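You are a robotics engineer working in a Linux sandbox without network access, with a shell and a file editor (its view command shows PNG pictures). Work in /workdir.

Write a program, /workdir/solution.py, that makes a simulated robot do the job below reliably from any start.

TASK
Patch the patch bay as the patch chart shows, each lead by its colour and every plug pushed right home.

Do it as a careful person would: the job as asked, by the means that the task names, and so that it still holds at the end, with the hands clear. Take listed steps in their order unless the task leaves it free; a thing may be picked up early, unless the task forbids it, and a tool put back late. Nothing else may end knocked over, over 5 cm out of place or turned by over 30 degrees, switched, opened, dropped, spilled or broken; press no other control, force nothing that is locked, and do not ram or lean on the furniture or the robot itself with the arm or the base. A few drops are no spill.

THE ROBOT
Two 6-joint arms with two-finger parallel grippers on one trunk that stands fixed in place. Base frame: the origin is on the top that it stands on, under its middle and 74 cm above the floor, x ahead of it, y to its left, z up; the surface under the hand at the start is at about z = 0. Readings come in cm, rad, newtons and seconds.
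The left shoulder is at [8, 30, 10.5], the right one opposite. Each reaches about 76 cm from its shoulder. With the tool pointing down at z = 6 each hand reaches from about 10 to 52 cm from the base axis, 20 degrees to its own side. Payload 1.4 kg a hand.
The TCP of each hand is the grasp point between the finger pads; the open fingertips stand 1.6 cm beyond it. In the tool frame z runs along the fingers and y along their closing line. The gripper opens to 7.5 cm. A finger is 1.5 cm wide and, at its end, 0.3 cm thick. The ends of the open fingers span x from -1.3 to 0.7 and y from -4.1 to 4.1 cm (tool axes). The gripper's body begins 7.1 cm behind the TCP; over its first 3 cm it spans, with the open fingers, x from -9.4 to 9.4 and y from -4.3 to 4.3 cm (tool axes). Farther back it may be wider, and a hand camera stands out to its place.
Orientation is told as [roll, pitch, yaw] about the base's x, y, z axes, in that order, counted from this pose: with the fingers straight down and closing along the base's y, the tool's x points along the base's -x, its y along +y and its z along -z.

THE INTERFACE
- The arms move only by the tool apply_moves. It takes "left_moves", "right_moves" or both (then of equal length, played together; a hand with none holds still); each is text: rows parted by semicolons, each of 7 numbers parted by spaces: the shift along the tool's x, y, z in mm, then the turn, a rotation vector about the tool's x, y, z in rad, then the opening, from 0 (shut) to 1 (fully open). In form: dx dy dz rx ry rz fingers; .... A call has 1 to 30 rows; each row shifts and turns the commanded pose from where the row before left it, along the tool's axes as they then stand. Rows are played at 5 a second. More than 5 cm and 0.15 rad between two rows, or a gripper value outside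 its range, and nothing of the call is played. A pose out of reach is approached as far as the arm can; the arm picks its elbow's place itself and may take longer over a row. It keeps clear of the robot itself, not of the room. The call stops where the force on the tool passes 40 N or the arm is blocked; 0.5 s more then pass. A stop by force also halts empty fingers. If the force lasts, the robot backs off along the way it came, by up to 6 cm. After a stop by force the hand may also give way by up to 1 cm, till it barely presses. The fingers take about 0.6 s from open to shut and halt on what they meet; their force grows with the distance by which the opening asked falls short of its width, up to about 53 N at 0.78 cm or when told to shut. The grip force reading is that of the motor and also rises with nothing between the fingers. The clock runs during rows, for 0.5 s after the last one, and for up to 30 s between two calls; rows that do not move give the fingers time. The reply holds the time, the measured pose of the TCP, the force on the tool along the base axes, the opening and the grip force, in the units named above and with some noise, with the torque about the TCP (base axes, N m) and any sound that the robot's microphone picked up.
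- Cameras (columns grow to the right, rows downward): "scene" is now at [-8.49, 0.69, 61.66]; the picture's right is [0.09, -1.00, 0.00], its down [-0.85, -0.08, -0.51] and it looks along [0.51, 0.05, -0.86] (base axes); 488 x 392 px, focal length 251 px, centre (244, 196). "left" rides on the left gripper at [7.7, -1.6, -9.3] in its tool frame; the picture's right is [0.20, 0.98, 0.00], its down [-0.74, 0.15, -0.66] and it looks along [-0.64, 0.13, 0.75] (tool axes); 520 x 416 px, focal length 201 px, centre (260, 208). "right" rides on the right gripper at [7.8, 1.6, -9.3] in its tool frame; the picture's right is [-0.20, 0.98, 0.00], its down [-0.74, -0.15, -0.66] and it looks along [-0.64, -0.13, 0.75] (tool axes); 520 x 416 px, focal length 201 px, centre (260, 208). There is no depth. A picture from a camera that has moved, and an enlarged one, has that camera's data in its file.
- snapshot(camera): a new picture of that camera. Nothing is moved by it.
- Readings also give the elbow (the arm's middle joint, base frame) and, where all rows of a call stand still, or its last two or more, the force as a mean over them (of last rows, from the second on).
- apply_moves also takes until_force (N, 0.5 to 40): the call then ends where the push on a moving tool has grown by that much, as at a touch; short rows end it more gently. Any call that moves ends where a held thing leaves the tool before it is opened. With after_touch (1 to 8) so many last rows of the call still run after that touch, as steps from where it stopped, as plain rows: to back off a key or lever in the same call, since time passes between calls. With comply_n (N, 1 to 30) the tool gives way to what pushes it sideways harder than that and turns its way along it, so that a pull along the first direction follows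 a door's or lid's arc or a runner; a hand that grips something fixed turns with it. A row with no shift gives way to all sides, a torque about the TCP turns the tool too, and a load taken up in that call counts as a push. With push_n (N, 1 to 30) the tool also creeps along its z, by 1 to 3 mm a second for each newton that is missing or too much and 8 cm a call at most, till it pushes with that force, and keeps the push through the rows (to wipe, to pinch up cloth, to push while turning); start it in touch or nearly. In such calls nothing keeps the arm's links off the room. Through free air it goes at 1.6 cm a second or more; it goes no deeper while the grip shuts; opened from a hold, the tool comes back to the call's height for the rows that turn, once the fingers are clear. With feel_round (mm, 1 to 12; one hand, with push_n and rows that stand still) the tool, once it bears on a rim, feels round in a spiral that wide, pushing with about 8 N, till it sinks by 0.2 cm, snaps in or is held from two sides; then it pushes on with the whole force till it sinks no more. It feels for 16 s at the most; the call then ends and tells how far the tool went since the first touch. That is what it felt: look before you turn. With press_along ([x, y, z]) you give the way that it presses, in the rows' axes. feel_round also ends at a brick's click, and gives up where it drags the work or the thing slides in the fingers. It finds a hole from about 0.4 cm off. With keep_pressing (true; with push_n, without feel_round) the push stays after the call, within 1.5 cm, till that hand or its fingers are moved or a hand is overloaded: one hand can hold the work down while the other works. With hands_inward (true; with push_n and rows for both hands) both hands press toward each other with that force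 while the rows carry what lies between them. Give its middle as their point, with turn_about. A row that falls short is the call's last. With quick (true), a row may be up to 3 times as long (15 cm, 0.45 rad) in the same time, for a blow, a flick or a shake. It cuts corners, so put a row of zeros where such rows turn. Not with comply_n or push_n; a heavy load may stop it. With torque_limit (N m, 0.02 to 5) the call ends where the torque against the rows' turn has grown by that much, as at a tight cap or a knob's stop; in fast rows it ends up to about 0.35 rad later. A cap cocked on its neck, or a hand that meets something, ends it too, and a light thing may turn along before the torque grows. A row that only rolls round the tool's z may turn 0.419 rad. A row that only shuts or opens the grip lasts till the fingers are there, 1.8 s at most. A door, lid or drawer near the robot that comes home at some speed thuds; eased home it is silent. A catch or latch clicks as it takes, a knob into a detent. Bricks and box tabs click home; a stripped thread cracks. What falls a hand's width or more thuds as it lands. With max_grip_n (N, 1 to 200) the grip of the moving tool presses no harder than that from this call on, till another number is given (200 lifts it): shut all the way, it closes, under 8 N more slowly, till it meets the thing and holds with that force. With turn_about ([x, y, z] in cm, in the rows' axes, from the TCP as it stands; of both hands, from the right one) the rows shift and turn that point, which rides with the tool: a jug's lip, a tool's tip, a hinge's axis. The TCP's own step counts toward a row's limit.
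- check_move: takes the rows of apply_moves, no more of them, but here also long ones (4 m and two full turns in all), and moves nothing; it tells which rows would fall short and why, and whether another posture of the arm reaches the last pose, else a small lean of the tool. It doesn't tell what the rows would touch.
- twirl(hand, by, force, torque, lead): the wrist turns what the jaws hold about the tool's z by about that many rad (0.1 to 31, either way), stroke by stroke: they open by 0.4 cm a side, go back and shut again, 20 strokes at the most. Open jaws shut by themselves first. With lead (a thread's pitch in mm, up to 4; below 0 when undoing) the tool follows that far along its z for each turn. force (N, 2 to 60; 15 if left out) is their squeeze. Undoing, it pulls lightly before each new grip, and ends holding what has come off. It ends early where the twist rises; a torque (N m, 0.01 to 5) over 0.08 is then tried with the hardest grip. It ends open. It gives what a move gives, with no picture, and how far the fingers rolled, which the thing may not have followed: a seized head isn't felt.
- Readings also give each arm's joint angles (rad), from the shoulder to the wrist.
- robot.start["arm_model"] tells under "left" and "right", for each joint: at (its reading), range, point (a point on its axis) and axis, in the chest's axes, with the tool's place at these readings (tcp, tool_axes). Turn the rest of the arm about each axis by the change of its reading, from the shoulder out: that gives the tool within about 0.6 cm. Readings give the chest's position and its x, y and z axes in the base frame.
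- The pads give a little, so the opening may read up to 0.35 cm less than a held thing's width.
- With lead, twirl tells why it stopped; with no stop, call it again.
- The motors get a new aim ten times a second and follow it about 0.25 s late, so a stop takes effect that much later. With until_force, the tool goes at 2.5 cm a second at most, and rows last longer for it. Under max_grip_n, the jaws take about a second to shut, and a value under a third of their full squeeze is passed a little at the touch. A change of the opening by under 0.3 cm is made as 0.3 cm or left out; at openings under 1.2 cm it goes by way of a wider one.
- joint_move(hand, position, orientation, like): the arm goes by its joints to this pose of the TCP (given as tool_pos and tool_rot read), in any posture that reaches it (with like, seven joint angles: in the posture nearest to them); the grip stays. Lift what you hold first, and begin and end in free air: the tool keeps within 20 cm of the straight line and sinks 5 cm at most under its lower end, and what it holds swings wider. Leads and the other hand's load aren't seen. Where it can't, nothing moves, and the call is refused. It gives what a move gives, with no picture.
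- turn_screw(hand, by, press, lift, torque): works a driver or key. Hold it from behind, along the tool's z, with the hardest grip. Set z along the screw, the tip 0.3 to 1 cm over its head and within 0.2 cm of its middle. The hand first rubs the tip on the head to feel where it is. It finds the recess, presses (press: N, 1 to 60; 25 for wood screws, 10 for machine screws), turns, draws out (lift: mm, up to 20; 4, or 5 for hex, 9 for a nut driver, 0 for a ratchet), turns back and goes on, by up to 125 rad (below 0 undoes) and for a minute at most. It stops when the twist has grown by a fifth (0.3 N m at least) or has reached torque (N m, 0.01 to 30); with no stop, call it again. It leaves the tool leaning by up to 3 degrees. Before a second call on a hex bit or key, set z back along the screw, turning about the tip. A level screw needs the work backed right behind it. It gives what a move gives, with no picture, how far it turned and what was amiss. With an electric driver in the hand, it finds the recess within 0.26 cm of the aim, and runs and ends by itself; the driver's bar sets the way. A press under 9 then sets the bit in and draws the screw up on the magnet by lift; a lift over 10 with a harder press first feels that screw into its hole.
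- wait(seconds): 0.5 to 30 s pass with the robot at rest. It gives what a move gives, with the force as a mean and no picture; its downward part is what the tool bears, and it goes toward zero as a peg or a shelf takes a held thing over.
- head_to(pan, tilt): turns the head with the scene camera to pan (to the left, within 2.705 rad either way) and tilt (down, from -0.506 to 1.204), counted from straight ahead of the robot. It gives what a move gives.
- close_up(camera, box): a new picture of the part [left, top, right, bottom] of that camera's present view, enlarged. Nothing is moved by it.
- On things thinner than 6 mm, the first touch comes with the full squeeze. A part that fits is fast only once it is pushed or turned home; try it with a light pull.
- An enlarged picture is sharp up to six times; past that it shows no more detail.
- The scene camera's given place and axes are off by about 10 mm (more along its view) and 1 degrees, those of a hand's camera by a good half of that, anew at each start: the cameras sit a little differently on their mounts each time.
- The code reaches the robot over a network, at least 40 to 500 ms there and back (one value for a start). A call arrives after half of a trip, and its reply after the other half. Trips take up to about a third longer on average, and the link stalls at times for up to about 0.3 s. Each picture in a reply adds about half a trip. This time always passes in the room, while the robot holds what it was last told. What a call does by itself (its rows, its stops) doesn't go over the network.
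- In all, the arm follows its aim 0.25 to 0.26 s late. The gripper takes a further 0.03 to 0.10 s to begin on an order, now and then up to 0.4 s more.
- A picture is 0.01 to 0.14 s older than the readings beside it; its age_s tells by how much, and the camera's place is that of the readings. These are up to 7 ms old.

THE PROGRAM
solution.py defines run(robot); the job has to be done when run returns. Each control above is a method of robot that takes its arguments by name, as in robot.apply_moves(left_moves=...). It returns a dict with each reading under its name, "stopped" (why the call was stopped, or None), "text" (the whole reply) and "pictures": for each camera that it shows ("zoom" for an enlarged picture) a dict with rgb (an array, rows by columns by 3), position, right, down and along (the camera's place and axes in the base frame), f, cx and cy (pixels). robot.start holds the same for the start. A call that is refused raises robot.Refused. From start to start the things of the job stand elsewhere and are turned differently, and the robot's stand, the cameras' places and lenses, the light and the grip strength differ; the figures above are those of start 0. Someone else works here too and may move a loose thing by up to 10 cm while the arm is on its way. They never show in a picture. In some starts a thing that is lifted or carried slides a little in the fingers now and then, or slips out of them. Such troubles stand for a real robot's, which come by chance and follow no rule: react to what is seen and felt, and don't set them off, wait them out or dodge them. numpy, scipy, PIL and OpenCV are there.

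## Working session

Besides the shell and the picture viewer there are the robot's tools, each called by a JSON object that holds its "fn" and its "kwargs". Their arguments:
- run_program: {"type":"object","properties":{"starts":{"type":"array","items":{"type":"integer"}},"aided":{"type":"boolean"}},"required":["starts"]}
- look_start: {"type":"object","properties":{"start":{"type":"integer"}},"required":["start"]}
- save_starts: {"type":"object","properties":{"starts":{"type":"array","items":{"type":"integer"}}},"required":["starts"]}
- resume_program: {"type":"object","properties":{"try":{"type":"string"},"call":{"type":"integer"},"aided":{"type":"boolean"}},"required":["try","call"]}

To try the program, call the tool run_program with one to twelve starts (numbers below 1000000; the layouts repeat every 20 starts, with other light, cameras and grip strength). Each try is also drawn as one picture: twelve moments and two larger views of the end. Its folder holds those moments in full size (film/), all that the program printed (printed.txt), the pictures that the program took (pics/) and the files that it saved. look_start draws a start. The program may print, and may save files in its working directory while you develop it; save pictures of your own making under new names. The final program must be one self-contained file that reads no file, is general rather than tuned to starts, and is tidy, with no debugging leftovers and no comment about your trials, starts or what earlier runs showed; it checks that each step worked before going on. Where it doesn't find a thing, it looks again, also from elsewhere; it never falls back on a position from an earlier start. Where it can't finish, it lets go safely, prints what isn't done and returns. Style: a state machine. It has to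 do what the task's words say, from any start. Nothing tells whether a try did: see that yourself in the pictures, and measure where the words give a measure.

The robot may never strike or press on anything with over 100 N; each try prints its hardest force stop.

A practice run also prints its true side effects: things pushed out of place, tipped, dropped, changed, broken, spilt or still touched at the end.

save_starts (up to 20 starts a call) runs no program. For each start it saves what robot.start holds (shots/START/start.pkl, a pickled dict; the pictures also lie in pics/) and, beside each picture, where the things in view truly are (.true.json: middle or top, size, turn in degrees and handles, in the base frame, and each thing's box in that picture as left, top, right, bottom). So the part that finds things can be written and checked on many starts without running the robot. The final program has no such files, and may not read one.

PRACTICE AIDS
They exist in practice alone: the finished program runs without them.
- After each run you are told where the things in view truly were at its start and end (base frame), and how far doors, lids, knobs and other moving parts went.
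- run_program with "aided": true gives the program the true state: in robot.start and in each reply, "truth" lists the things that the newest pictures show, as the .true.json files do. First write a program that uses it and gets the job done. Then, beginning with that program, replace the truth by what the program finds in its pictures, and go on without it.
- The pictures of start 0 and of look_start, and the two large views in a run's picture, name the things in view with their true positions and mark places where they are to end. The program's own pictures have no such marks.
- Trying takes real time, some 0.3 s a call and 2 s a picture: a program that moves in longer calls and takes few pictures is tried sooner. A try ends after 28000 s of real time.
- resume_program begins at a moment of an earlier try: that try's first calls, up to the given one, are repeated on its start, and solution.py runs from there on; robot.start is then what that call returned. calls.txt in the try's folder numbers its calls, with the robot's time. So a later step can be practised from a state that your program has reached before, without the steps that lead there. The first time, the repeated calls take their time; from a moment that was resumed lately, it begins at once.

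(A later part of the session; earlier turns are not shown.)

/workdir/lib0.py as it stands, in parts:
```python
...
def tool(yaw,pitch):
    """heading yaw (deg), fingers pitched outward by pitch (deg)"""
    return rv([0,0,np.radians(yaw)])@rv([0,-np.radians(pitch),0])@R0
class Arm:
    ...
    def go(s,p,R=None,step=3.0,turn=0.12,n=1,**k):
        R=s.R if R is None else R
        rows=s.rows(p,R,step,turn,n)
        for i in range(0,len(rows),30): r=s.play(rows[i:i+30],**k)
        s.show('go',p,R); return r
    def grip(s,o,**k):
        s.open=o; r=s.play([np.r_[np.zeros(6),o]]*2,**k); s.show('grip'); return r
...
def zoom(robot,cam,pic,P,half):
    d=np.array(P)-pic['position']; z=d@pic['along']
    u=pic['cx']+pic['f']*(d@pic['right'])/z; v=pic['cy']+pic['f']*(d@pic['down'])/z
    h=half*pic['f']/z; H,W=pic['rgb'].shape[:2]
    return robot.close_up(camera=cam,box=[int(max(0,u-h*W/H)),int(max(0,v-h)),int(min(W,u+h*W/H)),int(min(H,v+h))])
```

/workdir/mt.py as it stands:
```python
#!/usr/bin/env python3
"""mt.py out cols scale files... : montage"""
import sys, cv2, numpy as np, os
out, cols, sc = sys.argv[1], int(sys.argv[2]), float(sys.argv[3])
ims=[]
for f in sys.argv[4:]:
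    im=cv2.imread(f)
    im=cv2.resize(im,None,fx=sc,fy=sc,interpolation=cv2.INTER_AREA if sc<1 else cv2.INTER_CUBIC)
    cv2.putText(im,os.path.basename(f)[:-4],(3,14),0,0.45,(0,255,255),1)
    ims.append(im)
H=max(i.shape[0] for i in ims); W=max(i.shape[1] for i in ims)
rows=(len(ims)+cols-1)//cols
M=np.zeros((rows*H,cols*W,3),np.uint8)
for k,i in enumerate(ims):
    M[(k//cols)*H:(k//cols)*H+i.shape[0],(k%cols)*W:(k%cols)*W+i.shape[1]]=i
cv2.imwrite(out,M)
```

```bash
cd /workdir; head -36 runs/004_start0/printed.txt | cut -c1-200; ./mt.py v/a.png 3 1.2 runs/004_start0/pics/*_zoom.png
```

```text
1.0 left zero p [39.72 29.49 11.34] F [0.1, -0.2, -0.3] gap 7.5 0.0 q [0.009, 0.443, 0.0, 1.332, 1.384, 1.562, 0.012] None []
2.1 left zero p [39.72 29.49 11.34] F [0.2, -0.1, -0.1] gap 7.5 0.1 q [0.009, 0.443, 0.0, 1.332, 1.384, 1.562, 0.012] None []
3.7 left go p [27.96 21.91 14.11] err [-0.04 -0.09  0.11] [-0.4  0.5 -0.1] F [3.9, 0.6, 4.0] gap 7.5 0.1 q [0.346, -0.208, 0.0, 1.932, 1.175, 1.649, 0.335] None []
7.1 left go p [22.23  2.38 12.8 ] err [ 0.23  0.38 -0.2 ] [ 0.3 -1.1  0.9] F [-3.7, 8.0, -4.2] gap 7.5 0.1 q [1.11, 0.333, 0.0, 1.424, 1.381, 1.59, -0.447] None []
8.2 left zero p [22.23  2.34 12.8 ] F [-1.7, 5.7, -2.9] gap 7.5 0.2 q [1.11, 0.333, 0.0, 1.424, 1.379, 1.59, -0.447] None []
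9.2 left zero p [22.23  2.34 12.8 ] F [-1.4, 4.9, -3.3] gap 7.5 0.1 q [1.11, 0.333, 0.0, 1.422, 1.379, 1.59, -0.447] None []
10.2 left zero p [22.23  2.33 12.8 ] F [-1.8, 4.4, -2.7] gap 7.5 0.1 q [1.11, 0.333, 0.0, 1.422, 1.379, 1.59, -0.447] None []
11.1 left +1x p [22.25  2.31 12.77] F [-0.9, 3.6, -1.1] gap 7.5 0.1 q [1.108, 0.333, 0.0, 1.422, 1.379, 1.59, -0.449] None []
11.9 left +1x p [22.25  2.31 12.78] F [-0.5, 0.0, 0.0] gap 7.5 0.1 q [1.11, 0.333, 0.0, 1.422, 1.379, 1.59, -0.449] None []
12.8 left +1x p [22.3   2.33 12.78] F [-0.6, 0.0, -0.2] gap 7.5 0.1 q [1.108, 0.333, 0.0, 1.422, 1.379, 1.59, -0.45] None []
13.6 left +1x p [22.29  2.32 12.78] F [1.6, -2.6, 0.8] gap 7.5 0.0 q [1.108, 0.333, 0.0, 1.422, 1.377, 1.59, -0.45] None []
14.4 left +1x p [22.31  2.46 12.7 ] F [2.2, -3.9, 2.7] gap 7.5 0.0 q [1.107, 0.333, 0.0, 1.429, 1.377, 1.59, -0.452] None []
15.3 left +1x p [22.18  2.55 12.58] F [4.1, -7.1, 3.5] gap 7.5 0.1 q [1.108, 0.333, 0.0, 1.435, 1.377, 1.59, -0.454] None []
16.1 left -1x p [22.18  2.63 12.5 ] F [0.7, -0.7, 0.1] gap 7.5 0.1 q [1.107, 0.333, 0.0, 1.438, 1.377, 1.59, -0.454] None []
17.0 left -1x p [22.16  2.62 12.5 ] F [0.5, -0.2, -0.8] gap 7.5 0.1 q [1.108, 0.333, 0.0, 1.438, 1.377, 1.59, -0.454] None []
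17.8 left -1x p [22.13  2.62 12.5 ] F [-1.3, 2.7, -1.1] gap 7.5 0.2 q [1.108, 0.333, 0.0, 1.438, 1.379, 1.59, -0.454] None []
18.7 left -1x p [22.17  2.58 12.54] F [-1.5, 4.1, -1.4] gap 7.5 0.0 q [1.108, 0.333, 0.0, 1.435, 1.379, 1.59, -0.454] None []
19.5 left -1x p [22.17  2.52 12.61] F [-1.7, 3.3, -2.7] gap 7.5 0.0 q [1.11, 0.333, 0.0, 1.433, 1.379, 1.59, -0.454] None []
20.4 left -1x p [22.21  2.41 12.66] F [-2.1, 7.1, -4.3] gap 7.5 0.0 q [1.11, 0.335, 0.0, 1.428, 1.379, 1.59, -0.454] None []
21.2 left +1y p [22.24  2.36 12.72] F [-1.6, 4.2, -2.2] gap 7.5 0.0 q [1.11, 0.335, 0.0, 1.426, 1.379, 1.59, -0.454] None []
22.1 left +1y p [22.33  2.35 12.68] F [-3.9, 8.2, -4.1] gap 7.5 0.1 q [1.107, 0.339, 0.0, 1.422, 1.379, 1.59, -0.454] None []
22.9 left +1y p [22.37  2.27 12.72] F [-2.3, 3.3, -1.8] gap 7.5 0.1 q [1.107, 0.339, 0.0, 1.419, 1.379, 1.59, -0.454] None []
23.8 left +1y p [22.43  2.3  12.73] F [-2.0, 4.8, -2.3] gap 7.5 0.1 q [1.105, 0.34, 0.0, 1.419, 1.381, 1.59, -0.456] None []
24.6 left +1y p [22.5   2.23 12.68] F [-3.4, 5.8, -3.9] gap 7.5 0.0 q [1.105, 0.344, 0.0, 1.414, 1.381, 1.59, -0.457] None []
25.5 left +1y p [22.59  2.2  12.67] F [-3.9, 4.1, -2.0] gap 7.5 0.0 q [1.103, 0.347, 0.0, 1.41, 1.381, 1.59, -0.461] None []
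26.3 left -1y p [22.56  2.2  12.69] F [-3.1, 4.0, -1.5] gap 7.5 0.0 q [1.103, 0.346, 0.0, 1.41, 1.382, 1.59, -0.461] None []
27.2 left -1y p [22.54  2.16 12.69] F [-0.5, 0.4, -0.7] gap 7.5 0.1 q [1.105, 0.346, 0.0, 1.41, 1.381, 1.59, -0.459] None []
28.0 left -1y p [22.5   2.17 12.69] F [-0.7, 0.6, -0.2] gap 7.5 0.1 q [1.105, 0.346, 0.0, 1.41, 1.381, 1.59, -0.459] None []
28.8 left -1y p [22.46  2.12 12.68] F [0.1, 0.9, -0.5] gap 7.5 0.0 q [1.107, 0.346, 0.0, 1.41, 1.381, 1.59, -0.459] None []
29.7 left -1y p [22.44  2.1  12.69] F [0.9, -1.3, 0.6] gap 7.5 0.0 q [1.108, 0.346, 0.0, 1.41, 1.381, 1.588, -0.459] None []
30.5 left -1y p [22.41  2.1  12.69] F [0.8, -0.9, 0.4] gap 7.5 0.1 q [1.108, 0.346, 0.0, 1.41, 1.381, 1.588, -0.459] None []
31.4 left +1z p [22.41  2.1  12.69] F [1.3, -0.7, 2.2] gap 7.5 0.0 q [1.108, 0.346, 0.0, 1.41, 1.381, 1.588, -0.459] None []
32.2 left +1z p [22.35  2.19 12.58] F [3.0, -4.3, 3.0] gap 7.5 0.1 q [1.108, 0.346, 0.0, 1.417, 1.379, 1.588, -0.459] None []
33.1 left +1z p [22.34  2.21 12.53] F [0.1, -0.3, 0.2] gap 7.5 0.0 q [1.108, 0.346, 0.0, 1.419, 1.379, 1.588, -0.459] None []
33.9 left +1z p [22.34  2.18 12.47] F [0.3, -1.6, 2.0] gap 7.5 0.1 q [1.108, 0.346, 0.0, 1.421, 1.375, 1.588, -0.459] None []
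34.7 left +1z p [22.32  2.24 12.35] F [0.2, 0.8, 1.1] gap 7.5 0.0 q [1.11, 0.346, 0.0, 1.426, 1.374, 1.588, -0.459] None []
```

View /workdir/v/a.png

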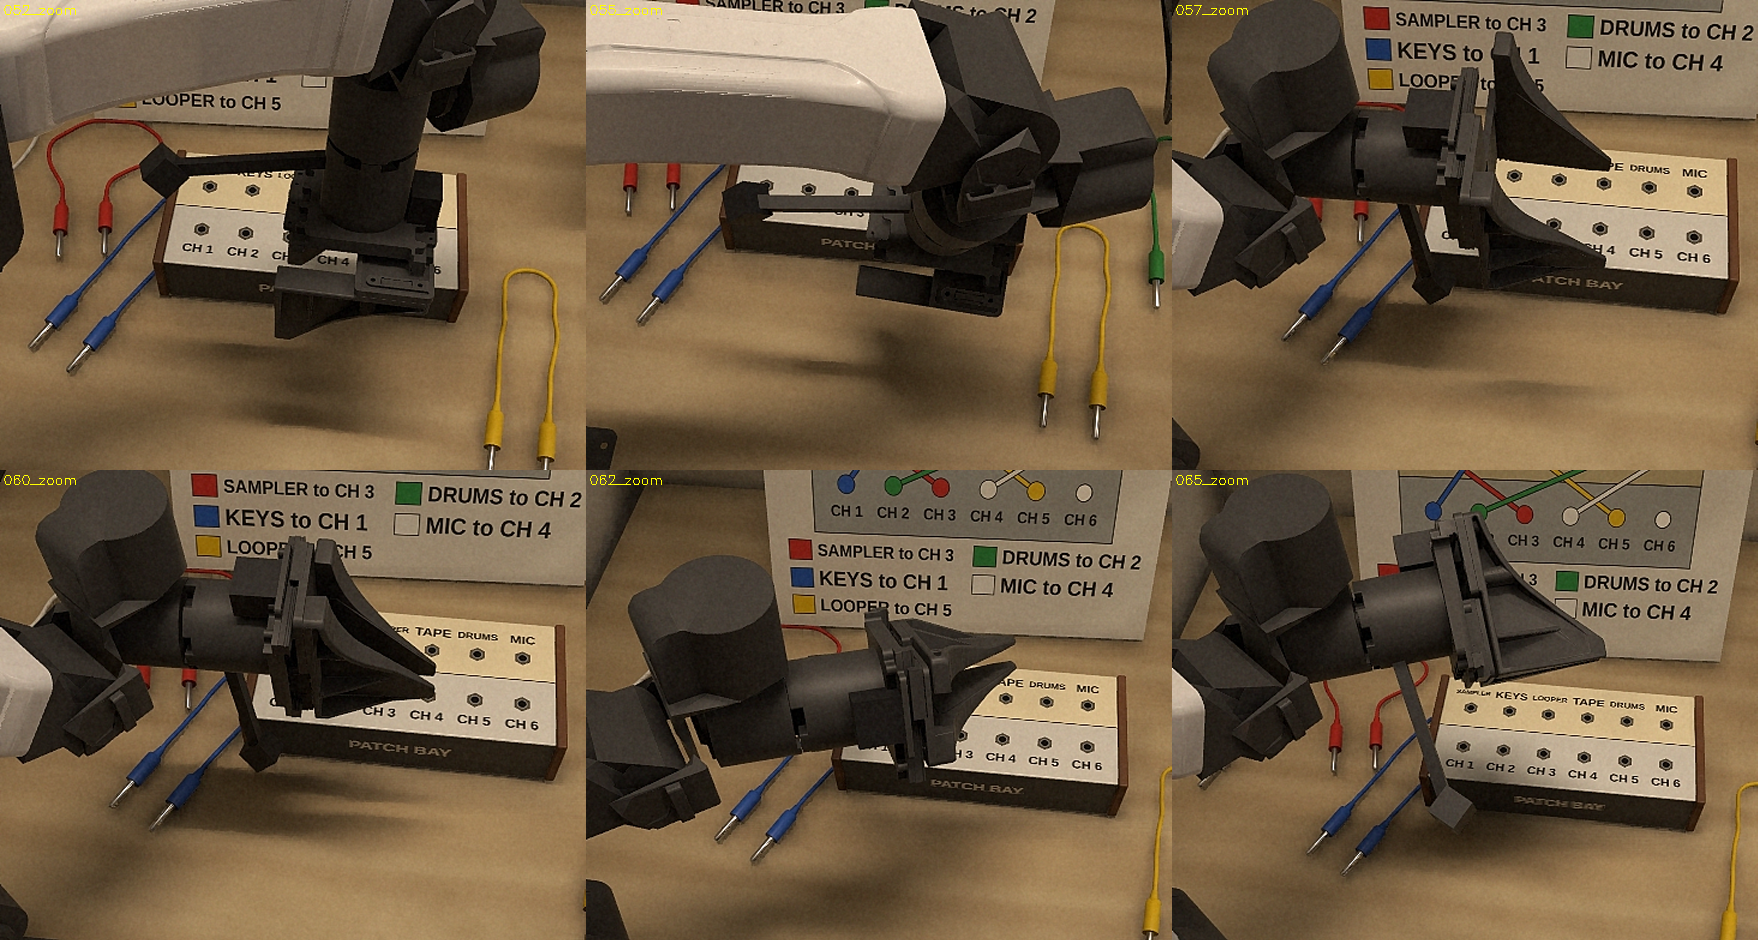

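```bash
cd /workdir; cat > t.py <<'E'
def tr(r,name):
    for t in r.get('truth',[]):
        if name in t['name']: print('   ',t)
def run(robot):
    L=Arm(robot,'left'); Rr=Arm(robot,'right'); sc=robot.start['pictures']['scene']
    yaw=154; d=np.array([np.cos(np.radians(yaw)),np.sin(np.radians(yaw)),0])
    c=np.array([24.6,23.0,0.7]); pin=c+2.3*d
    R=tool(yaw+180,20)
    g=pin-1.0*R[:,2]+0.4*R[:,0]
    L.open=0.4
    L.go(g+[0,0,10],R)
    p=robot.snapshot(camera='left')['pictures']['left']
    L.go(g+[0,0,3.5],R); L.go(g+[0,0,3.5],R)
    p=robot.snapshot(camera='left')['pictures']['left']
    zoom(robot,'left',p,c,5)
    L.go(g+[0,0,1],R,step=1)
    L.go(g+[0,0,-1],R,step=0.3,until_force=6)
    zoom(robot,'scene',sc,c,8)
    L.grip(0)
    p=robot.snapshot(camera='left')['pictures']['left']
    L.go(g+[0,0,8],R,step=2)
    r=zoom(robot,'scene',sc,L.p,16); tr(r,'blue')
    L.go([24,3,14],tool(-90,20),step=2)
    r=zoom(robot,'scene',sc,L.p,16); tr(r,'blue')
    p=robot.snapshot(camera='left')['pictures']['left']
    zoom(robot,'left',p,L.p,5)
    Rr.open=0.45
    Rr.go([30,-25,20],tool(20,40))
    Rr.go([24,-12,20],tool(90,80))
    p=robot.snapshot(camera='right')['pictures']['right']
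    L.go([24,3,14],tool(-90,50),step=2)
    r=zoom(robot,'scene',sc,L.p,16); tr(r,'blue')
    p=robot.snapshot(camera='right')['pictures']['right']
    L.go([24,3,14],tool(-90,80),step=2)
    r=zoom(robot,'scene',sc,L.p,16); tr(r,'blue')
    p=robot.snapshot(camera='right')['pictures']['right']
E
cat lib0.py t.py > solution.py
```

```text
(no output)
```

{"fn": "run_program", "kwargs": {"starts": [0], "aided": true}}

```text
start 0: the program ran to its end; ended at 23 s after 27 calls; force stops 0; side effects: none; picture: runs/005_start0/film.png
truly, at the start (base frame, cm): red lead middle [45.4, 23.0, 0.3]; red plug middle [35.0, 24.9, 0.7], turned -80.0 degrees; red plug middle [35.7, 20.6, 0.7], turned -80.0 degrees; blue lead middle [33.9, 16.0, 0.3]; blue plug middle [24.6, 23.0, 0.7], turned -116.0 degrees; blue plug middle [22.7, 19.1, 0.7], turned -116.0 degrees; yellow lead middle [27.5, -20.2, 0.3]; yellow plug middle [16.5, -16.4, 0.7], turned -98.0 degrees; yellow plug middle [15.9, -20.7, 0.7], turned -98.0 degrees; green lead middle [40.2, -30.8, 0.3]; green plug middle [29.1, -27.3, 0.7], turned -97.0 degrees; green plug middle [28.6, -31.6, 0.7], turned -97.0 degrees; white lead middle [43.0, 34.5, 0.3]; white plug middle [33.2, 40.7, 0.7], turned -111.0 degrees; white plug middle [31.6, 36.6, 0.7], turned -111.0 degrees; tailpiece middle [43.1, -39.0, 0.7], turned -90.0 degrees
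truly, at the end (base frame, cm): red lead middle [45.4, 23.0, 0.3]; red plug middle [35.0, 24.9, 0.7], turned -80.0 degrees; red plug middle [35.7, 20.6, 0.7], turned -80.0 degrees; blue lead middle [33.9, 16.0, 0.3]; blue plug middle [24.6, 23.0, 0.7], turned -116.0 degrees; blue plug middle [22.7, 19.1, 0.7], turned -116.0 degrees; yellow lead middle [27.5, -20.2, 0.3]; yellow plug middle [16.5, -16.4, 0.7], turned -98.0 degrees; yellow plug middle [15.9, -20.7, 0.7], turned -98.0 degrees; green lead middle [40.2, -30.8, 0.3]; green plug middle [29.1, -27.3, 0.7], turned -97.0 degrees; green plug middle [28.6, -31.6, 0.7], turned -97.0 degrees; white lead middle [43.0, 34.5, 0.3]; white plug middle [33.2, 40.7, 0.7], turned -111.0 degrees; white plug middle [31.6, 36.6, 0.7], turned -111.0 degrees; patch bay middle [34.7, 0.1, 3.0], turned -91.0 degrees
16.0, 0.3], 'corners': [[25.7, 17.6, 0.7], [38.7, 11.6, 0.2], [40.5, 14.4, 0.2], [27.6, 21.5, 0.7]], 'top_z': 0.7}
    {'name': 'blue plug', 'centre': [24.6, 23.0, 0.7], 'size': [1.4, 1.4, 7.2], 'yaw': -116.0, 'tilt': 90, 'foot_top_z': [0.0, 1.4]}
    {'name': 'blue plug', 'centre': [22.7, 19.1, 0.7], 'size': [1.4, 1.4, 7.2], 'yaw': -116.0, 'tilt': 90, 'foot_top_z': [0.0, 1.4]}
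13.1 left go p [24.21  3.32 13.72] err [ 0.21  0.32 -0.28] [ 0.1 -0.7  1.2] F [-3.6, 4.0, -3.7] gap 0.0 40.4 q [0.951, 0.059, 0.0, 1.709, 1.077, 1.388, -0.574] None []
    {'name': 'blue lead', 'centre': [33.9, 16.0, 0.3], 'corners': [[25.7, 17.6, 0.7], [38.7, 11.6, 0.2], [40.5, 14.4, 0.2], [27.6, 21.5, 0.7]], 'top_z': 0.7}
    {'name': 'blue plug', 'centre': [24.6, 23.0, 0.7], 'size': [1.4, 1.4, 7.2], 'yaw': -116.0, 'tilt': 90, 'foot_top_z': [0.0, 1.4]}
    {'name': 'blue plug', 'centre': [22.7, 19.1, 0.7], 'size': [1.4, 1.4, 7.2], 'yaw': -116.0, 'tilt': 90, 'foot_top_z': [0.0, 1.4]}
15.8 right go p [ 30.08 -25.25  20.2 ] err [ 0.08 -0.25  0.2 ] [-0.1 -0.  -0.7] F [0.4, -1.0, 3.9] gap 3.36 0.1 q [0.136, -0.525, 0.0, 2.007, 0.972, 1.443, -0.155] None []
18.9 right go p [ 23.95 -12.01  19.97] err [-0.05 -0.01 -0.03] [-0.2 -0.3 -0.1] F [-2.2, 2.2, -1.6] gap 3.36 0.0 q [0.133, -0.543, 0.0, 2.353, 0.684, 0.223, -0.915] None []
20.8 left go p [24.    2.64 14.07] err [ 0.   -0.36  0.07] [ 0.7 -0.1 -0.9] F [1.6, -2.6, 2.6] gap 0.0 41.0 q [0.771, -0.246, 0.0, 2.14, 0.576, 0.988, -0.606] None []
    {'name': 'blue lead', 'centre': [33.9, 16.0, 0.3], 'corners': [[25.7, 17.6, 0.7], [38.7, 11.6, 0.2], [40.5, 14.4, 0.2], [27.6, 21.5, 0.7]], 'top_z': 0.7}
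    {'name': 'blue plug', 'centre': [24.6, 23.0, 0.7], 'size': [1.4, 1.4, 7.2], 'yaw': -116.0, 'tilt': 90, 'foot_top_z': [0.0, 1.4]}
    {'name': 'blue plug', 'centre': [22.7, 19.1, 0.7], 'size': [1.4, 1.4, 7.2], 'yaw': -116.0, 'tilt': 90, 'foot_top_z': [0.0, 1.4]}
22.8 left go p [24.13  2.87 14.16] err [ 0.13 -0.13  0.16] [-0.2 -0.   0.3] F [2.5, -1.6, 3.0] gap 0.0 40.5 q [0.569, -0.4, 0.0, 2.674, -0.398, 0.599, -0.257] None []
    {'name': 'blue lead', 'centre': [33.9, 16.0, 0.3], 'corners': [[25.7, 17.6, 0.7], [38.7, 11.6, 0.2], [40.5, 14.4, 0.2], [27.6, 21.5, 0.7]], 'top_z': 0.7}
    {'name': 'blue plug', 'centre': [24.6, 23.0, 0.7], 'size': [1.4, 1.4, 7.2], 'yaw': -116.0, 'tilt': 90, 'foot_top_z': [0.0, 1.4]}
    {'name': 'blue plug', 'centre': [22.7, 19.1, 0.7], 'size': [1.4, 1.4, 7.2], 'yaw': -116.0, 'tilt': 90, 'foot_top_z': [0.0, 1.4]}
```

```bash
cd /workdir; grep -v "{" runs/005_start0/printed.txt | cut -c1-200; ls runs/005_start0/pics; ./mt.py v/a.png 4 0.95 $(ls runs/005_start0/pics/*.png | tail -n +4 | head -12)
```

```text
2.0 left go p [22.12 24.31 11.61] err [ 0.23 -0.01  0.11] [-0.3  0.  -0.1] F [3.7, 2.2, 3.0] gap 2.95 0.1 q [0.323, -0.562, 0.0, 2.258, 1.096, 1.52, -0.124] None []
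3.1 left go p [21.81 24.31 10.25] err [-0.08 -0.01  5.25] [-0.2  0.5 -0.2] F [4.0, 1.4, 2.8] gap 2.95 0.0 q [0.326, -0.569, 0.0, 2.316, 1.056, 1.52, -0.12] None ["left hand out of reach, approached as
3.9 left go p [21.81 24.31 10.24] err [-0.08 -0.01  5.24] [-0.2  0.6 -0.2] F [2.1, 0.4, 1.8] gap 2.95 0.0 q [0.326, -0.569, 0.0, 2.316, 1.058, 1.52, -0.12] None ["left hand out of reach, approached as
5.2 left go p [21.8  24.31 10.24] err [-0.09 -0.01  7.74] [-0.2  0.6 -0.2] F [1.6, 1.1, 2.1] gap 2.95 0.1 q [0.326, -0.569, 0.0, 2.316, 1.058, 1.52, -0.12] None ["left hand out of reach, approached as
7.5 left go p [21.79 24.31 10.23] err [-0.1  -0.01  9.73] [-0.2  0.6 -0.2] F [1.9, 1.0, 2.2] gap 2.95 0.0 q [0.326, -0.569, 0.0, 2.316, 1.056, 1.52, -0.12] None ["left hand out of reach, approached as
8.9 left grip p [21.73 24.34 10.16] F [1.0, -0.3, 1.9] gap 0.0 40.9 q [0.326, -0.574, 0.0, 2.321, 1.054, 1.52, -0.122] None []
10.0 left go p [21.73 24.34 10.16] err [-0.16  0.02  0.66] [-0.2  0.4 -0.2] F [0.9, 0.5, 1.9] gap 0.0 41.3 q [0.326, -0.574, 0.0, 2.321, 1.054, 1.52, -0.122] None ["left hand out of reach, approached 
13.1 left go p [24.21  3.32 13.72] err [ 0.21  0.32 -0.28] [ 0.1 -0.7  1.2] F [-3.6, 4.0, -3.7] gap 0.0 40.4 q [0.951, 0.059, 0.0, 1.709, 1.077, 1.388, -0.574] None []
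15.8 right go p [ 30.08 -25.25  20.2 ] err [ 0.08 -0.25  0.2 ] [-0.1 -0.  -0.7] F [0.4, -1.0, 3.9] gap 3.36 0.1 q [0.136, -0.525, 0.0, 2.007, 0.972, 1.443, -0.155] None []
18.9 right go p [ 23.95 -12.01  19.97] err [-0.05 -0.01 -0.03] [-0.2 -0.3 -0.1] F [-2.2, 2.2, -1.6] gap 3.36 0.0 q [0.133, -0.543, 0.0, 2.353, 0.684, 0.223, -0.915] None []
20.8 left go p [24.    2.64 14.07] err [ 0.   -0.36  0.07] [ 0.7 -0.1 -0.9] F [1.6, -2.6, 2.6] gap 0.0 41.0 q [0.771, -0.246, 0.0, 2.14, 0.576, 0.988, -0.606] None []
22.8 left go p [24.13  2.87 14.16] err [ 0.13 -0.13  0.16] [-0.2 -0.   0.3] F [2.5, -1.6, 3.0] gap 0.0 40.5 q [0.569, -0.4, 0.0, 2.674, -0.398, 0.599, -0.257] None []
000_left.json
000_left.png
000_right.json
000_right.png
000_scene.json
000_scene.png
002_left.json
002_left.png
005_left.json
005_left.png
006_zoom.json
006_zoom.png
011_zoom.json
011_zoom.png
013_left.json
013_left.png
015_zoom.json
015_zoom.png
018_zoom.json
018_zoom.png
019_left.json
019_left.png
020_zoom.json
020_zoom.png
024_right.json
024_right.png
026_zoom.json
026_zoom.png
027_right.json
027_right.png
029_zoom.json
029_zoom.png
030_right.json
030_right.png
```

View /workdir/v/a.png

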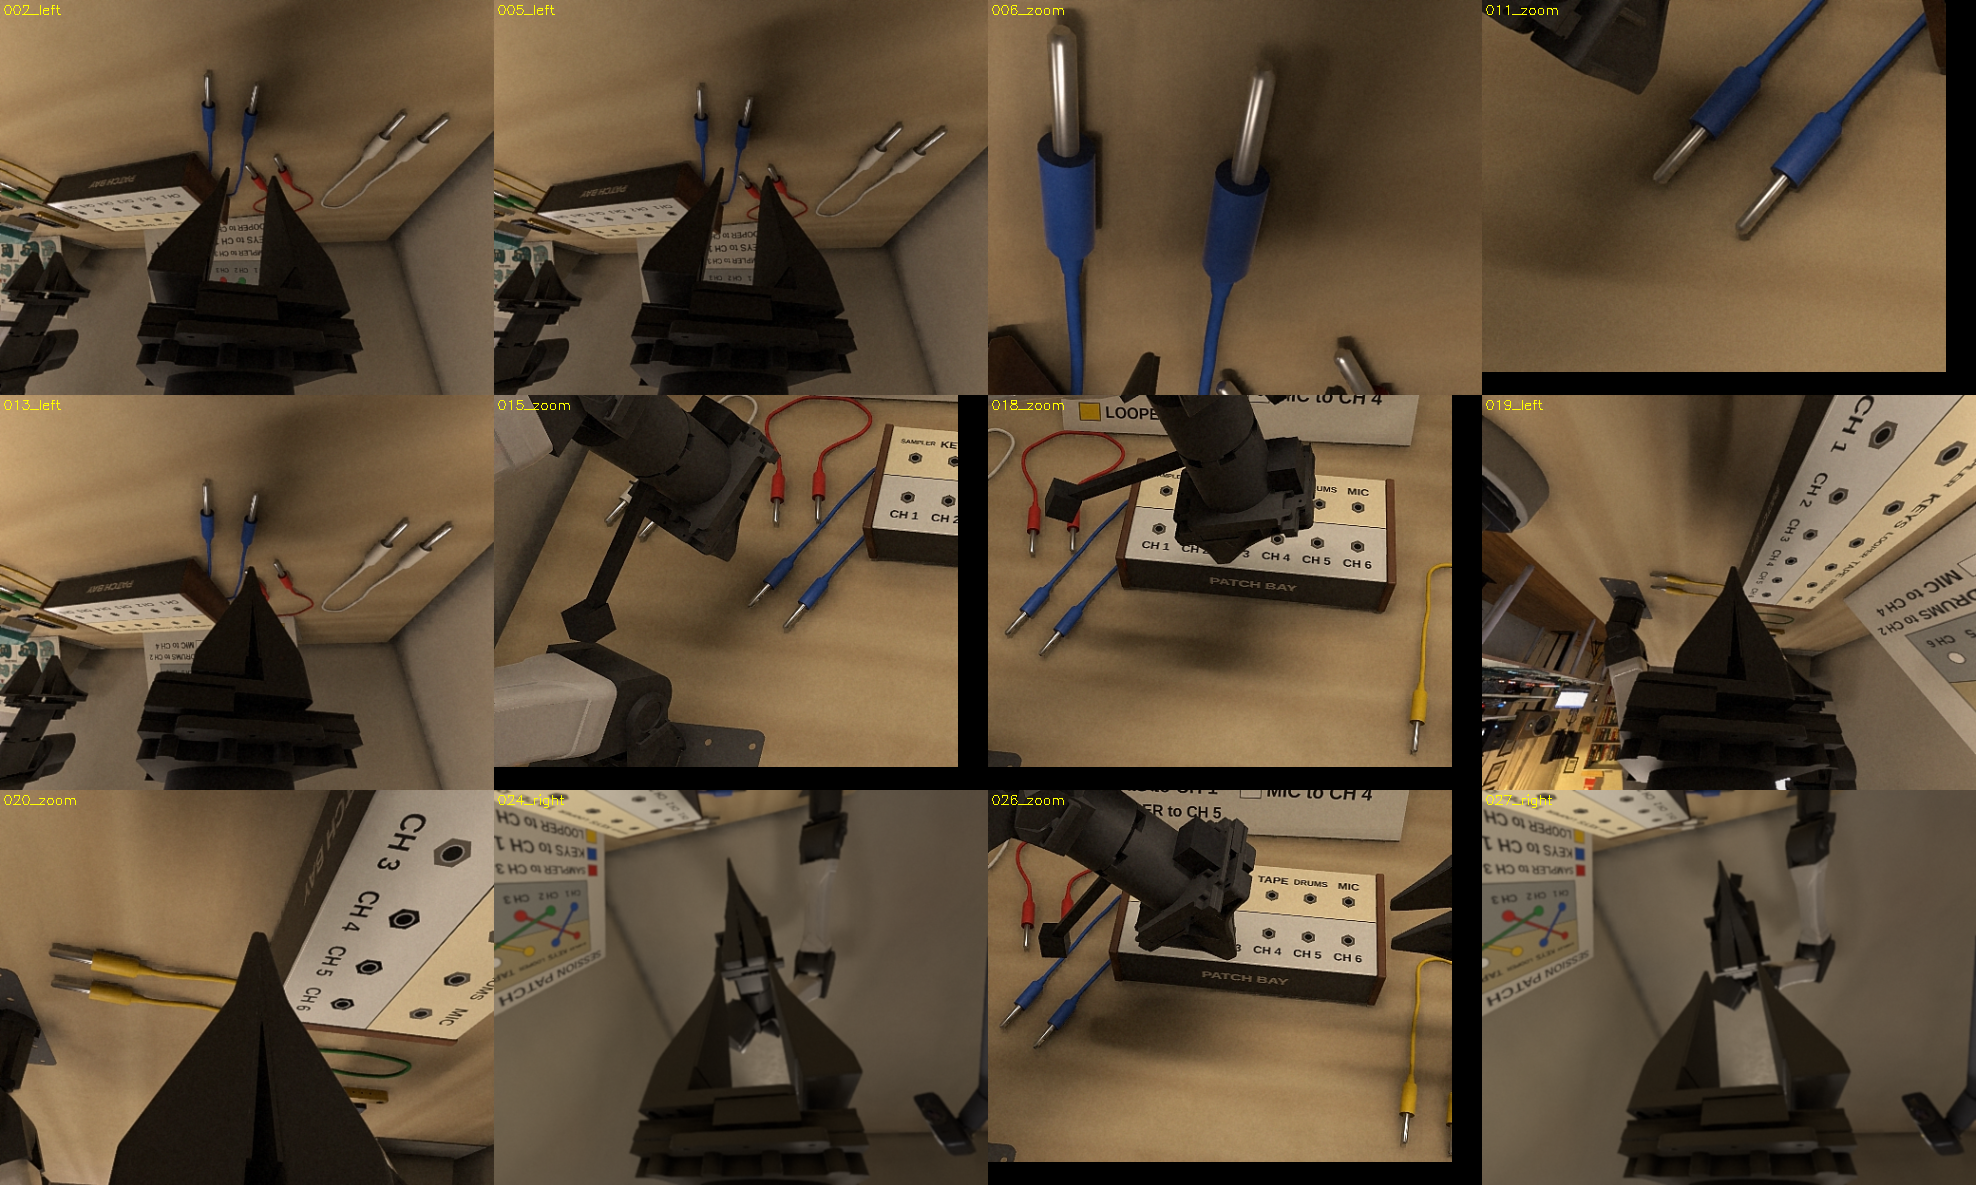

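```bash
cd /workdir; grep "out of reach" runs/005_start0/printed.txt | cut -c170-500; grep -ho '{"name": "[^"]*"' shots/*/pics/*.true.json | sort | uniq -c; grep -ho '{"name": "patch[^}]*}' shots/*/pics/*.true.json | head -30
```

```text
and out of reach, approached as far as the arm can: row 1 (row 1: the arm would meet the robot's body; short by 0.8 cm and 0.0 rad)"]
and out of reach, approached as far as the arm can: row 1 (row 1: the arm would meet the robot's body; short by 2.6 cm and 0.0 rad)"]
and out of reach, approached as far as the arm can: row 1 (row 1: the arm would meet the robot's body; short by 0.9 cm and 0.0 rad)"]
and out of reach, approached as far as the arm can: row 3 (row 3: the arm would meet the robot's body; short by 0.3 cm and 0.0 rad)"]
 hand out of reach, approached as far as the arm can: row 1 (row 1: the arm would meet the robot's body; short by 0.7 cm and 0.017 rad)"]
     60 {"name": "blue lead"
    120 {"name": "blue plug"
     60 {"name": "green lead"
    114 {"name": "green plug"
     30 {"name": "guitar bridge"
     18 {"name": "pickup ring"
     60 {"name": "red lead"
    120 {"name": "red plug"
     60 {"name": "tailpiece"
     60 {"name": "white lead"
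     78 {"name": "white plug"
     60 {"name": "yellow lead"
    120 {"name": "yellow plug"
```

```bash
cd /workdir; cat >> lib0.py <<'E'
def check(robot,A,poses):
    rows=[];p,R=A.p,A.R
    for P,Q in poses:
        rows.append(np.r_[R.T@(np.array(P)-p)*10,Rot.from_matrix(R.T@Q).as_rotvec(),A.open]); p,R=np.array(P),Q
    return robot.check_move(**{A.hand+'_moves':';'.join(' '.join(f'{x:.4f}' for x in r) for r in rows)})['text']
def tr(r,name):
    for t in r.get('truth',[]):
        if name in t['name']: print('   ',t)
E
cat > t.py <<'E'
def run(robot):
    L=Arm(robot,'left'); Rr=Arm(robot,'right'); sc=robot.start['pictures']['scene']
    L.open=0.4
    for x in (13,15,17,19,21,24):
        for a in (0,10,20,30,38):
            R=tool(0,-a)
            print(x,a,check(robot,L,[([x+4,30,6],R),([x,30,1.5],R)]))
    yaw=154; d=np.array([np.cos(np.radians(yaw)),np.sin(np.radians(yaw)),0])
    c=np.array([24.6,23.0,0.7]); pin=c+2.3*d
    R=tool(yaw+180,-5)
    g=pin-1.0*R[:,2]+0.6*R[:,0]
    L.go(g+[0,0,10],R)
    L.go(g+[0,0,3.5],R); L.go(g+[0,0,3.5],R)
    p=robot.snapshot(camera='left')['pictures']['left']
    zoom(robot,'left',p,c,5)
    L.go(g+[0,0,1],R,step=1)
    L.go(g+[0,0,-1],R,step=0.3,until_force=6)
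    zoom(robot,'left',robot.snapshot(camera='left')['pictures']['left'],c,5)
    L.grip(0)
    zoom(robot,'left',robot.snapshot(camera='left')['pictures']['left'],c,5)
    L.go(g+[0,0,8],R,step=2)
    r=zoom(robot,'scene',sc,L.p,16); tr(r,'blue')
    L.go([24,3,14],tool(-90,20),step=2)
    r=zoom(robot,'scene',sc,L.p,16); tr(r,'blue')
    r=robot.snapshot(camera='left'); tr(r,'bay')
    zoom(robot,'left',r['pictures']['left'],L.p,5)
    Rr.open=0.45
    Rr.go([30,-25,20],tool(20,40))
    Rr.go([24,-12,20],tool(90,80))
    p=robot.snapshot(camera='right')['pictures']['right']
    L.go([24,3,14],tool(-90,50),step=2)
    r=zoom(robot,'scene',sc,L.p,16); tr(r,'blue')
    p=robot.snapshot(camera='right')['pictures']['right']
    L.go([24,3,14],tool(-90,80),step=2)
    r=zoom(robot,'scene',sc,L.p,16); tr(r,'blue')
    p=robot.snapshot(camera='right')['pictures']['right']
E
cat lib0.py t.py > solution.py
```

```text
(no output)
```

{"fn": "run_program", "kwargs": {"starts": [0], "aided": true}}

```text
start 0: the program ran to its end; ended at 29 s after 57 calls; force stops 0; side effects: none; picture: runs/006_start0/film.png
truly, at the start (base frame, cm): red lead middle [45.4, 23.0, 0.3]; red plug middle [35.0, 24.9, 0.7], turned -80.0 degrees; red plug middle [35.7, 20.6, 0.7], turned -80.0 degrees; blue lead middle [33.9, 16.0, 0.3]; blue plug middle [24.6, 23.0, 0.7], turned -116.0 degrees; blue plug middle [22.7, 19.1, 0.7], turned -116.0 degrees; yellow lead middle [27.5, -20.2, 0.3]; yellow plug middle [16.5, -16.4, 0.7], turned -98.0 degrees; yellow plug middle [15.9, -20.7, 0.7], turned -98.0 degrees; green lead middle [40.2, -30.8, 0.3]; green plug middle [29.1, -27.3, 0.7], turned -97.0 degrees; green plug middle [28.6, -31.6, 0.7], turned -97.0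 degrees; white lead middle [43.0, 34.5, 0.3]; white plug middle [33.2, 40.7, 0.7], turned -111.0 degrees; white plug middle [31.6, 36.6, 0.7], turned -111.0 degrees; tailpiece middle [43.1, -39.0, 0.7], turned -90.0 degrees
truly, at the end (base frame, cm): red lead middle [45.4, 23.0, 0.3]; red plug middle [35.0, 24.9, 0.7], turned -80.0 degrees; red plug middle [35.7, 20.6, 0.7], turned -80.0 degrees; blue lead middle [31.6, 13.6, 2.5]; blue plug middle [22.5, 7.5, 2.4], turned -50.0 degrees; blue plug middle [22.6, 19.0, 0.7], turned -114.0 degrees; yellow lead middle [27.5, -20.2, 0.3]; yellow plug middle [16.5, -16.4, 0.7], turned -98.0 degrees; yellow plug middle [15.9, -20.7, 0.7], turned -98.0 degrees; green plug middle [29.1, -27.3, 0.7], turned -97.0 degrees; green plug middle [28.6, -31.6, 0.7], turned -97.0 degrees; white plug middle [33.2, 40.7, 0.7], turned -111.0 degrees; white plug middle [31.6, 36.6, 0.7], turned -111.0 degrees; patch bay middle [34.8, 0.0, 3.0], turned -91.0 degrees; guitar bridge middle [30.5, -39.0, 0.7], turned -90.0 degrees; tailpiece middle [43.1, -39.0, 0.7], turned -90.0 degrees
aw': -119.0, 'tilt': 86, 'foot_top_z': [7.2, 9.0]}
    {'name': 'blue plug', 'centre': [22.6, 19.0, 0.7], 'size': [1.4, 1.4, 7.2], 'yaw': -116.0, 'tilt': 90, 'foot_top_z': [-0.1, 1.5]}
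18.5 left go p [25.03  6.3  13.9 ] err [ 1.03  3.3  -0.1 ] [ 8.  -3.2  3. ] F [1.9, 6.3, -1.4] gap 0.49 52.7 q [0.937, 0.068, 0.0, 1.686, 1.18, 1.503, -0.586] None []
    {'name': 'blue lead', 'centre': [32.4, 13.3, 2.6], 'corners': [[25.7, 17.5, 0.7], [26.7, 8.2, 7.0], [38.4, 12.2, 0.2], [37.8, 14.1, 0.4]], 'top_z': 7.0}
    {'name': 'blue plug', 'centre': [25.7, 7.0, 10.2], 'size': [1.4, 1.4, 7.2], 'yaw': 42.0, 'tilt': 164, 'foot_top_z': [6.4, 13.9]}
    {'name': 'blue plug', 'centre': [22.6, 19.0, 0.7], 'size': [1.4, 1.4, 7.2], 'yaw': -116.0, 'tilt': 90, 'foot_top_z': [-0.1, 1.5]}
21.3 right go p [ 29.89 -25.25  20.1 ] err [-0.11 -0.25  0.1 ] [-0.1  0.2 -0.7] F [2.2, 0.5, 4.9] gap 3.36 0.0 q [0.138, -0.531, 0.0, 2.012, 0.976, 1.443, -0.154] None []
24.4 right go p [ 24.09 -12.01  20.15] err [ 0.09 -0.01  0.15] [-0.2 -0.2  0. ] F [-1.2, -0.9, 1.9] gap 3.36 0.0 q [0.133, -0.531, 0.0, 2.337, 0.703, 0.222, -0.93] None []
26.4 left go p [24.57  2.33 12.8 ] err [ 0.57 -0.67 -1.2 ] [0.4 0.5 3.1] F [6.0, 3.9, 0.0] gap 0.49 53.1 q [0.778, -0.243, 0.0, 2.196, 0.475, 1.03, -0.529] None []
    {'name': 'blue lead', 'centre': [31.9, 13.2, 2.8], 'corners': [[25.7, 17.7, 0.7], [26.1, 7.1, 7.6], [37.8, 12.1, 0.2], [37.5, 13.6, 0.2]], 'top_z': 7.6}
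    {'name': 'blue plug', 'centre': [25.2, 4.3, 9.7], 'size': [1.4, 1.4, 7.2], 'yaw': 19.0, 'tilt': 132, 'foot_top_z': [6.6, 12.9]}
    {'name': 'blue plug', 'centre': [22.6, 19.0, 0.7], 'size': [1.4, 1.4, 7.2], 'yaw': -114.0, 'tilt': 90, 'foot_top_z': [-0.1, 1.5]}
29.0 left go p [21.76  0.8  16.36] err [-2.24 -2.2   2.36] [-7.5  4.2 -5.3] F [-0.2, -3.2, 1.5] gap 0.0 39.4 q [0.63, -0.344, 0.0, 2.712, -0.716, 0.531, -0.002] stopped in row 5 (left hand): the held thing left the tool; the commanded pose is now the measured one ['stopped in row 5 (left hand): the held thing left the tool; the commanded pose is now the measured one']
    {'name': 'blue lead', 'centre': [31.6, 13.6, 2.5], 'corners': [[24.4, 9.3, 4.6], [37.4, 11.7, 0.2], [37.4, 13.6, 0.2], [25.7, 17.7, 0.7]], 'top_z': 6.2}
    {'name': 'blue plug', 'centre': [22.5, 7.5, 2.4], 'size': [1.4, 1.4, 7.2], 'yaw': -50.0, 'tilt': 50, 'foot_top_z': [-0.5, 5.3]}
    {'name': 'blue plug', 'centre': [22.6, 19.0, 0.7], 'size': [1.4, 1.4, 7.2], 'yaw': -114.0, 'tilt': 90, 'foot_top_z': [-0.1, 1.5]}
```

```bash
cd /workdir; cat runs/006_start0/printed.txt | cut -c1-230 | head -50; ./mt.py v/a.png 4 0.95 $(ls runs/006_start0/pics/*.png | tail -n +4 | head -16)
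```

```text
13 0 left hand would fall short: row 1, 2 (row 1: the arm would meet the robot's body; short by 3.1 cm and 0.0 rad; no clear posture reaches the last pose from here)
13 10 left hand would fall short: row 1, 2 (row 1: the arm would meet the robot's body; short by 1.2 cm and 0.0 rad; no clear posture reaches the last pose from here)
13 20 left hand would fall short: row 2 (row 2: the arm would meet the robot's body; short by 5.3 cm and 0.0 rad; no clear posture reaches the last pose from here; it does with the tool turned by [0.0, 0.524, 0.0] rad about the ba
13 30 left hand would fall short: row 2 (row 2: the arm would meet the robot's body; short by 3.6 cm and 0.0 rad; no clear posture reaches the last pose from here; it does with the tool turned by [-0.314, 0.367, 0.192] rad about t
13 38 left hand would fall short: row 2 (row 2: the arm would meet the robot's body; short by 2.3 cm and 0.0 rad; no clear posture reaches the last pose from here; it does with the tool turned by [0.0, 0.262, 0.0] rad about the ba
15 0 left hand would fall short: row 1, 2 (row 1: the arm would meet the robot's body; short by 1.5 cm and 0.0 rad; no clear posture reaches the last pose from here; it does with the tool turned by [0.367, 0.367, 0.0] rad about th
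15 10 left hand would fall short: row 2 (row 2: the arm would meet the robot's body; short by 5.4 cm and 0.0 rad; no clear posture reaches the last pose from here; it does with the tool turned by [0.0, 0.524, 0.0] rad about the ba
15 20 left hand would fall short: row 2 (row 2: the arm would meet the robot's body; short by 3.5 cm and 0.0 rad; no clear posture reaches the last pose from here; it does with the tool turned by [-0.349, 0.367, 0.122] rad about t
15 30 left hand would fall short: row 2 (row 2: the arm would meet the robot's body; short by 1.6 cm and 0.0 rad; no clear posture reaches the last pose from here; it does with the tool turned by [-0.157, 0.192, 0.087] rad about t
15 38 every row is in reach
17 0 left hand would fall short: row 2 (row 2: the arm would meet the robot's body; short by 5.8 cm and 0.0 rad; no clear posture reaches the last pose from here; it does with the tool turned by [0.0, 0.524, 0.0] rad about the bas
17 10 left hand would fall short: row 2 (row 2: the arm would meet the robot's body; short by 3.8 cm and 0.0 rad; no clear posture reaches the last pose from here; it does with the tool turned by [-0.367, 0.367, 0.07] rad about th
17 20 left hand would fall short: row 2 (row 2: the arm would meet the robot's body; short by 1.6 cm and 0.0 rad; no clear posture reaches the last pose from here; it does with the tool turned by [-0.175, 0.192, 0.07] rad about th
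17 30 every row is in reach
17 38 every row is in reach
19 0 left hand would fall short: row 2 (row 2: the arm would meet the robot's body; short by 3.9 cm and 0.0 rad; no clear posture reaches the last pose from here; it does with the tool turned by [-0.367, 0.367, 0.0] rad about the 
19 10 left hand would fall short: row 2 (row 2: the arm would meet the robot's body; short by 1.6 cm and 0.0 rad; no clear posture reaches the last pose from here; it does with the tool turned by [-0.175, 0.192, 0.035] rad about t
19 20 every row is in reach
19 30 every row is in reach
19 38 every row is in reach
21 0 left hand would fall short: row 2 (row 2: the arm would meet the robot's body; short by 1.7 cm and 0.0 rad; no clear posture reaches the last pose from here; it does with the tool turned by [-0.192, 0.192, 0.0] rad about the 
21 10 every row is in reach
21 20 every row is in reach
21 30 every row is in reach
21 38 every row is in reach
24 0 every row is in reach
24 10 every row is in reach
24 20 every row is in reach
24 30 every row is in reach
24 38 left hand would fall short: row 1 (row 1: joint 4 at its end (1 is at the shoulder); short by 5.0 cm and 0.262 rad; another posture of the arm reaches the last pose)
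6.1 left go p [22.43 24.1  11.73] err [ 0.36 -0.13 -0.02] [-0.6 -0.2  0.1] F [3.1, 0.8, -0.1] gap 3.01 0.1 q [0.365, -0.129, 0.0, 1.993, 1.358, 1.569, -0.087] None []
7.3 left go p [21.85 24.37  5.62] err [-0.22  0.14  0.37] [-0.  -0.1 -0. ] F [2.0, -0.8, 2.3] gap 3.01 0.1 q [0.37, -0.106, 0.0, 2.224, 1.112, 1.578, -0.084] None []
8.2 left go p [22.   24.28  5.17] err [-0.07  0.05 -0.08] [ 0.   0.1 -0. ] F [0.3, 0.6, 1.7] gap 3.01 0.0 q [0.372, -0.091, 0.0, 2.229, 1.093, 1.578, -0.082] None []
9.8 left go p [22.05 24.24  2.81] err [-0.02  0.01  0.06] [ 0.   0.1 -0.1] F [0.8, 0.6, 2.0] gap 3.01 0.1 q [0.374, -0.052, 0.0, 2.293, 0.99, 1.578, -0.082] None []
11.8 left go p [22.   24.24  1.64] err [-0.07  0.01  0.89] [ 0.2  0.3 -0.1] F [-0.3, 0.7, 0.7] gap 3.01 0.0 q [0.374, -0.028, 0.0, 2.323, 0.941, 1.58, -0.08] stopped in row 7 (left hand): the force on the tool changed by as much a
13.4 left grip p [21.98 24.25  1.64] F [-0.3, 0.9, 0.8] gap 0.49 53.1 q [0.375, -0.028, 0.0, 2.323, 0.941, 1.58, -0.08] None []
15.5 left go p [23.2  23.78  8.92] err [ 1.13 -0.45 -0.83] [-0.9 -2.4 -0. ] F [-0.4, 2.3, -6.3] gap 0.49 53.3 q [0.374, -0.12, 0.0, 2.091, 1.216, 1.58, -0.08] None []
    {'name': 'blue lead', 'centre': [33.9, 15.6, 2.3], 'corners': [[25.7, 17.5, 0.7], [38.7, 11.6, 0.2], [40.2, 13.5, 0.2], [28.9, 20.8, 8.3]], 'top_z': 8.3}
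    {'name': 'blue plug', 'centre': [25.9, 22.4, 8.1], 'size': [1.4, 1.4, 7.2], 'yaw': -119.0, 'tilt': 86, 'foot_top_z': [7.2, 9.0]}
    {'name': 'blue plug', 'centre': [22.6, 19.0, 0.7], 'size': [1.4, 1.4, 7.2], 'yaw': -116.0, 'tilt': 90, 'foot_top_z': [-0.1, 1.5]}
18.5 left go p [25.03  6.3  13.9 ] err [ 1.03  3.3  -0.1 ] [ 8.  -3.2  3. ] F [1.9, 6.3, -1.4] gap 0.49 52.7 q [0.937, 0.068, 0.0, 1.686, 1.18, 1.503, -0.586] None []
    {'name': 'blue lead', 'centre': [32.4, 13.3, 2.6], 'corners': [[25.7, 17.5, 0.7], [26.7, 8.2, 7.0], [38.4, 12.2, 0.2], [37.8, 14.1, 0.4]], 'top_z': 7.0}
    {'name': 'blue plug', 'centre': [25.7, 7.0, 10.2], 'size': [1.4, 1.4, 7.2], 'yaw': 42.0, 'tilt': 164, 'foot_top_z': [6.4, 13.9]}
    {'name': 'blue plug', 'centre': [22.6, 19.0, 0.7], 'size': [1.4, 1.4, 7.2], 'yaw': -116.0, 'tilt': 90, 'foot_top_z': [-0.1, 1.5]}
21.3 right go p [ 29.89 -25.25  20.1 ] err [-0.11 -0.25  0.1 ] [-0.1  0.2 -0.7] F [2.2, 0.5, 4.9] gap 3.36 0.0 q [0.138, -0.531, 0.0, 2.012, 0.976, 1.443, -0.154] None []
24.4 right go p [ 24.09 -12.01  20.15] err [ 0.09 -0.01  0.15] [-0.2 -0.2  0. ] F [-1.2, -0.9, 1.9] gap 3.36 0.0 q [0.133, -0.531, 0.0, 2.337, 0.703, 0.222, -0.93] None []
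26.4 left go p [24.57  2.33 12.8 ] err [ 0.57 -0.67 -1.2 ] [0.4 0.5 3.1] F [6.0, 3.9, 0.0] gap 0.49 53.1 q [0.778, -0.243, 0.0, 2.196, 0.475, 1.03, -0.529] None []
    {'name': 'blue lead', 'centre': [31.9, 13.2, 2.8], 'corners': [[25.7, 17.7, 0.7], [26.1, 7.1, 7.6], [37.8, 12.1, 0.2], [37.5, 13.6, 0.2]], 'top_z': 7.6}
    {'name': 'blue plug', 'centre': [25.2, 4.3, 9.7], 'size': [1.4, 1.4, 7.2], 'yaw': 19.0, 'tilt': 132, 'foot_top_z': [6.6, 12.9]}
    {'name': 'blue plug', 'centre': [22.6, 19.0, 0.7], 'size': [1.4, 1.4, 7.2], 'yaw': -114.0, 'tilt': 90, 'foot_top_z': [-0.1, 1.5]}
```

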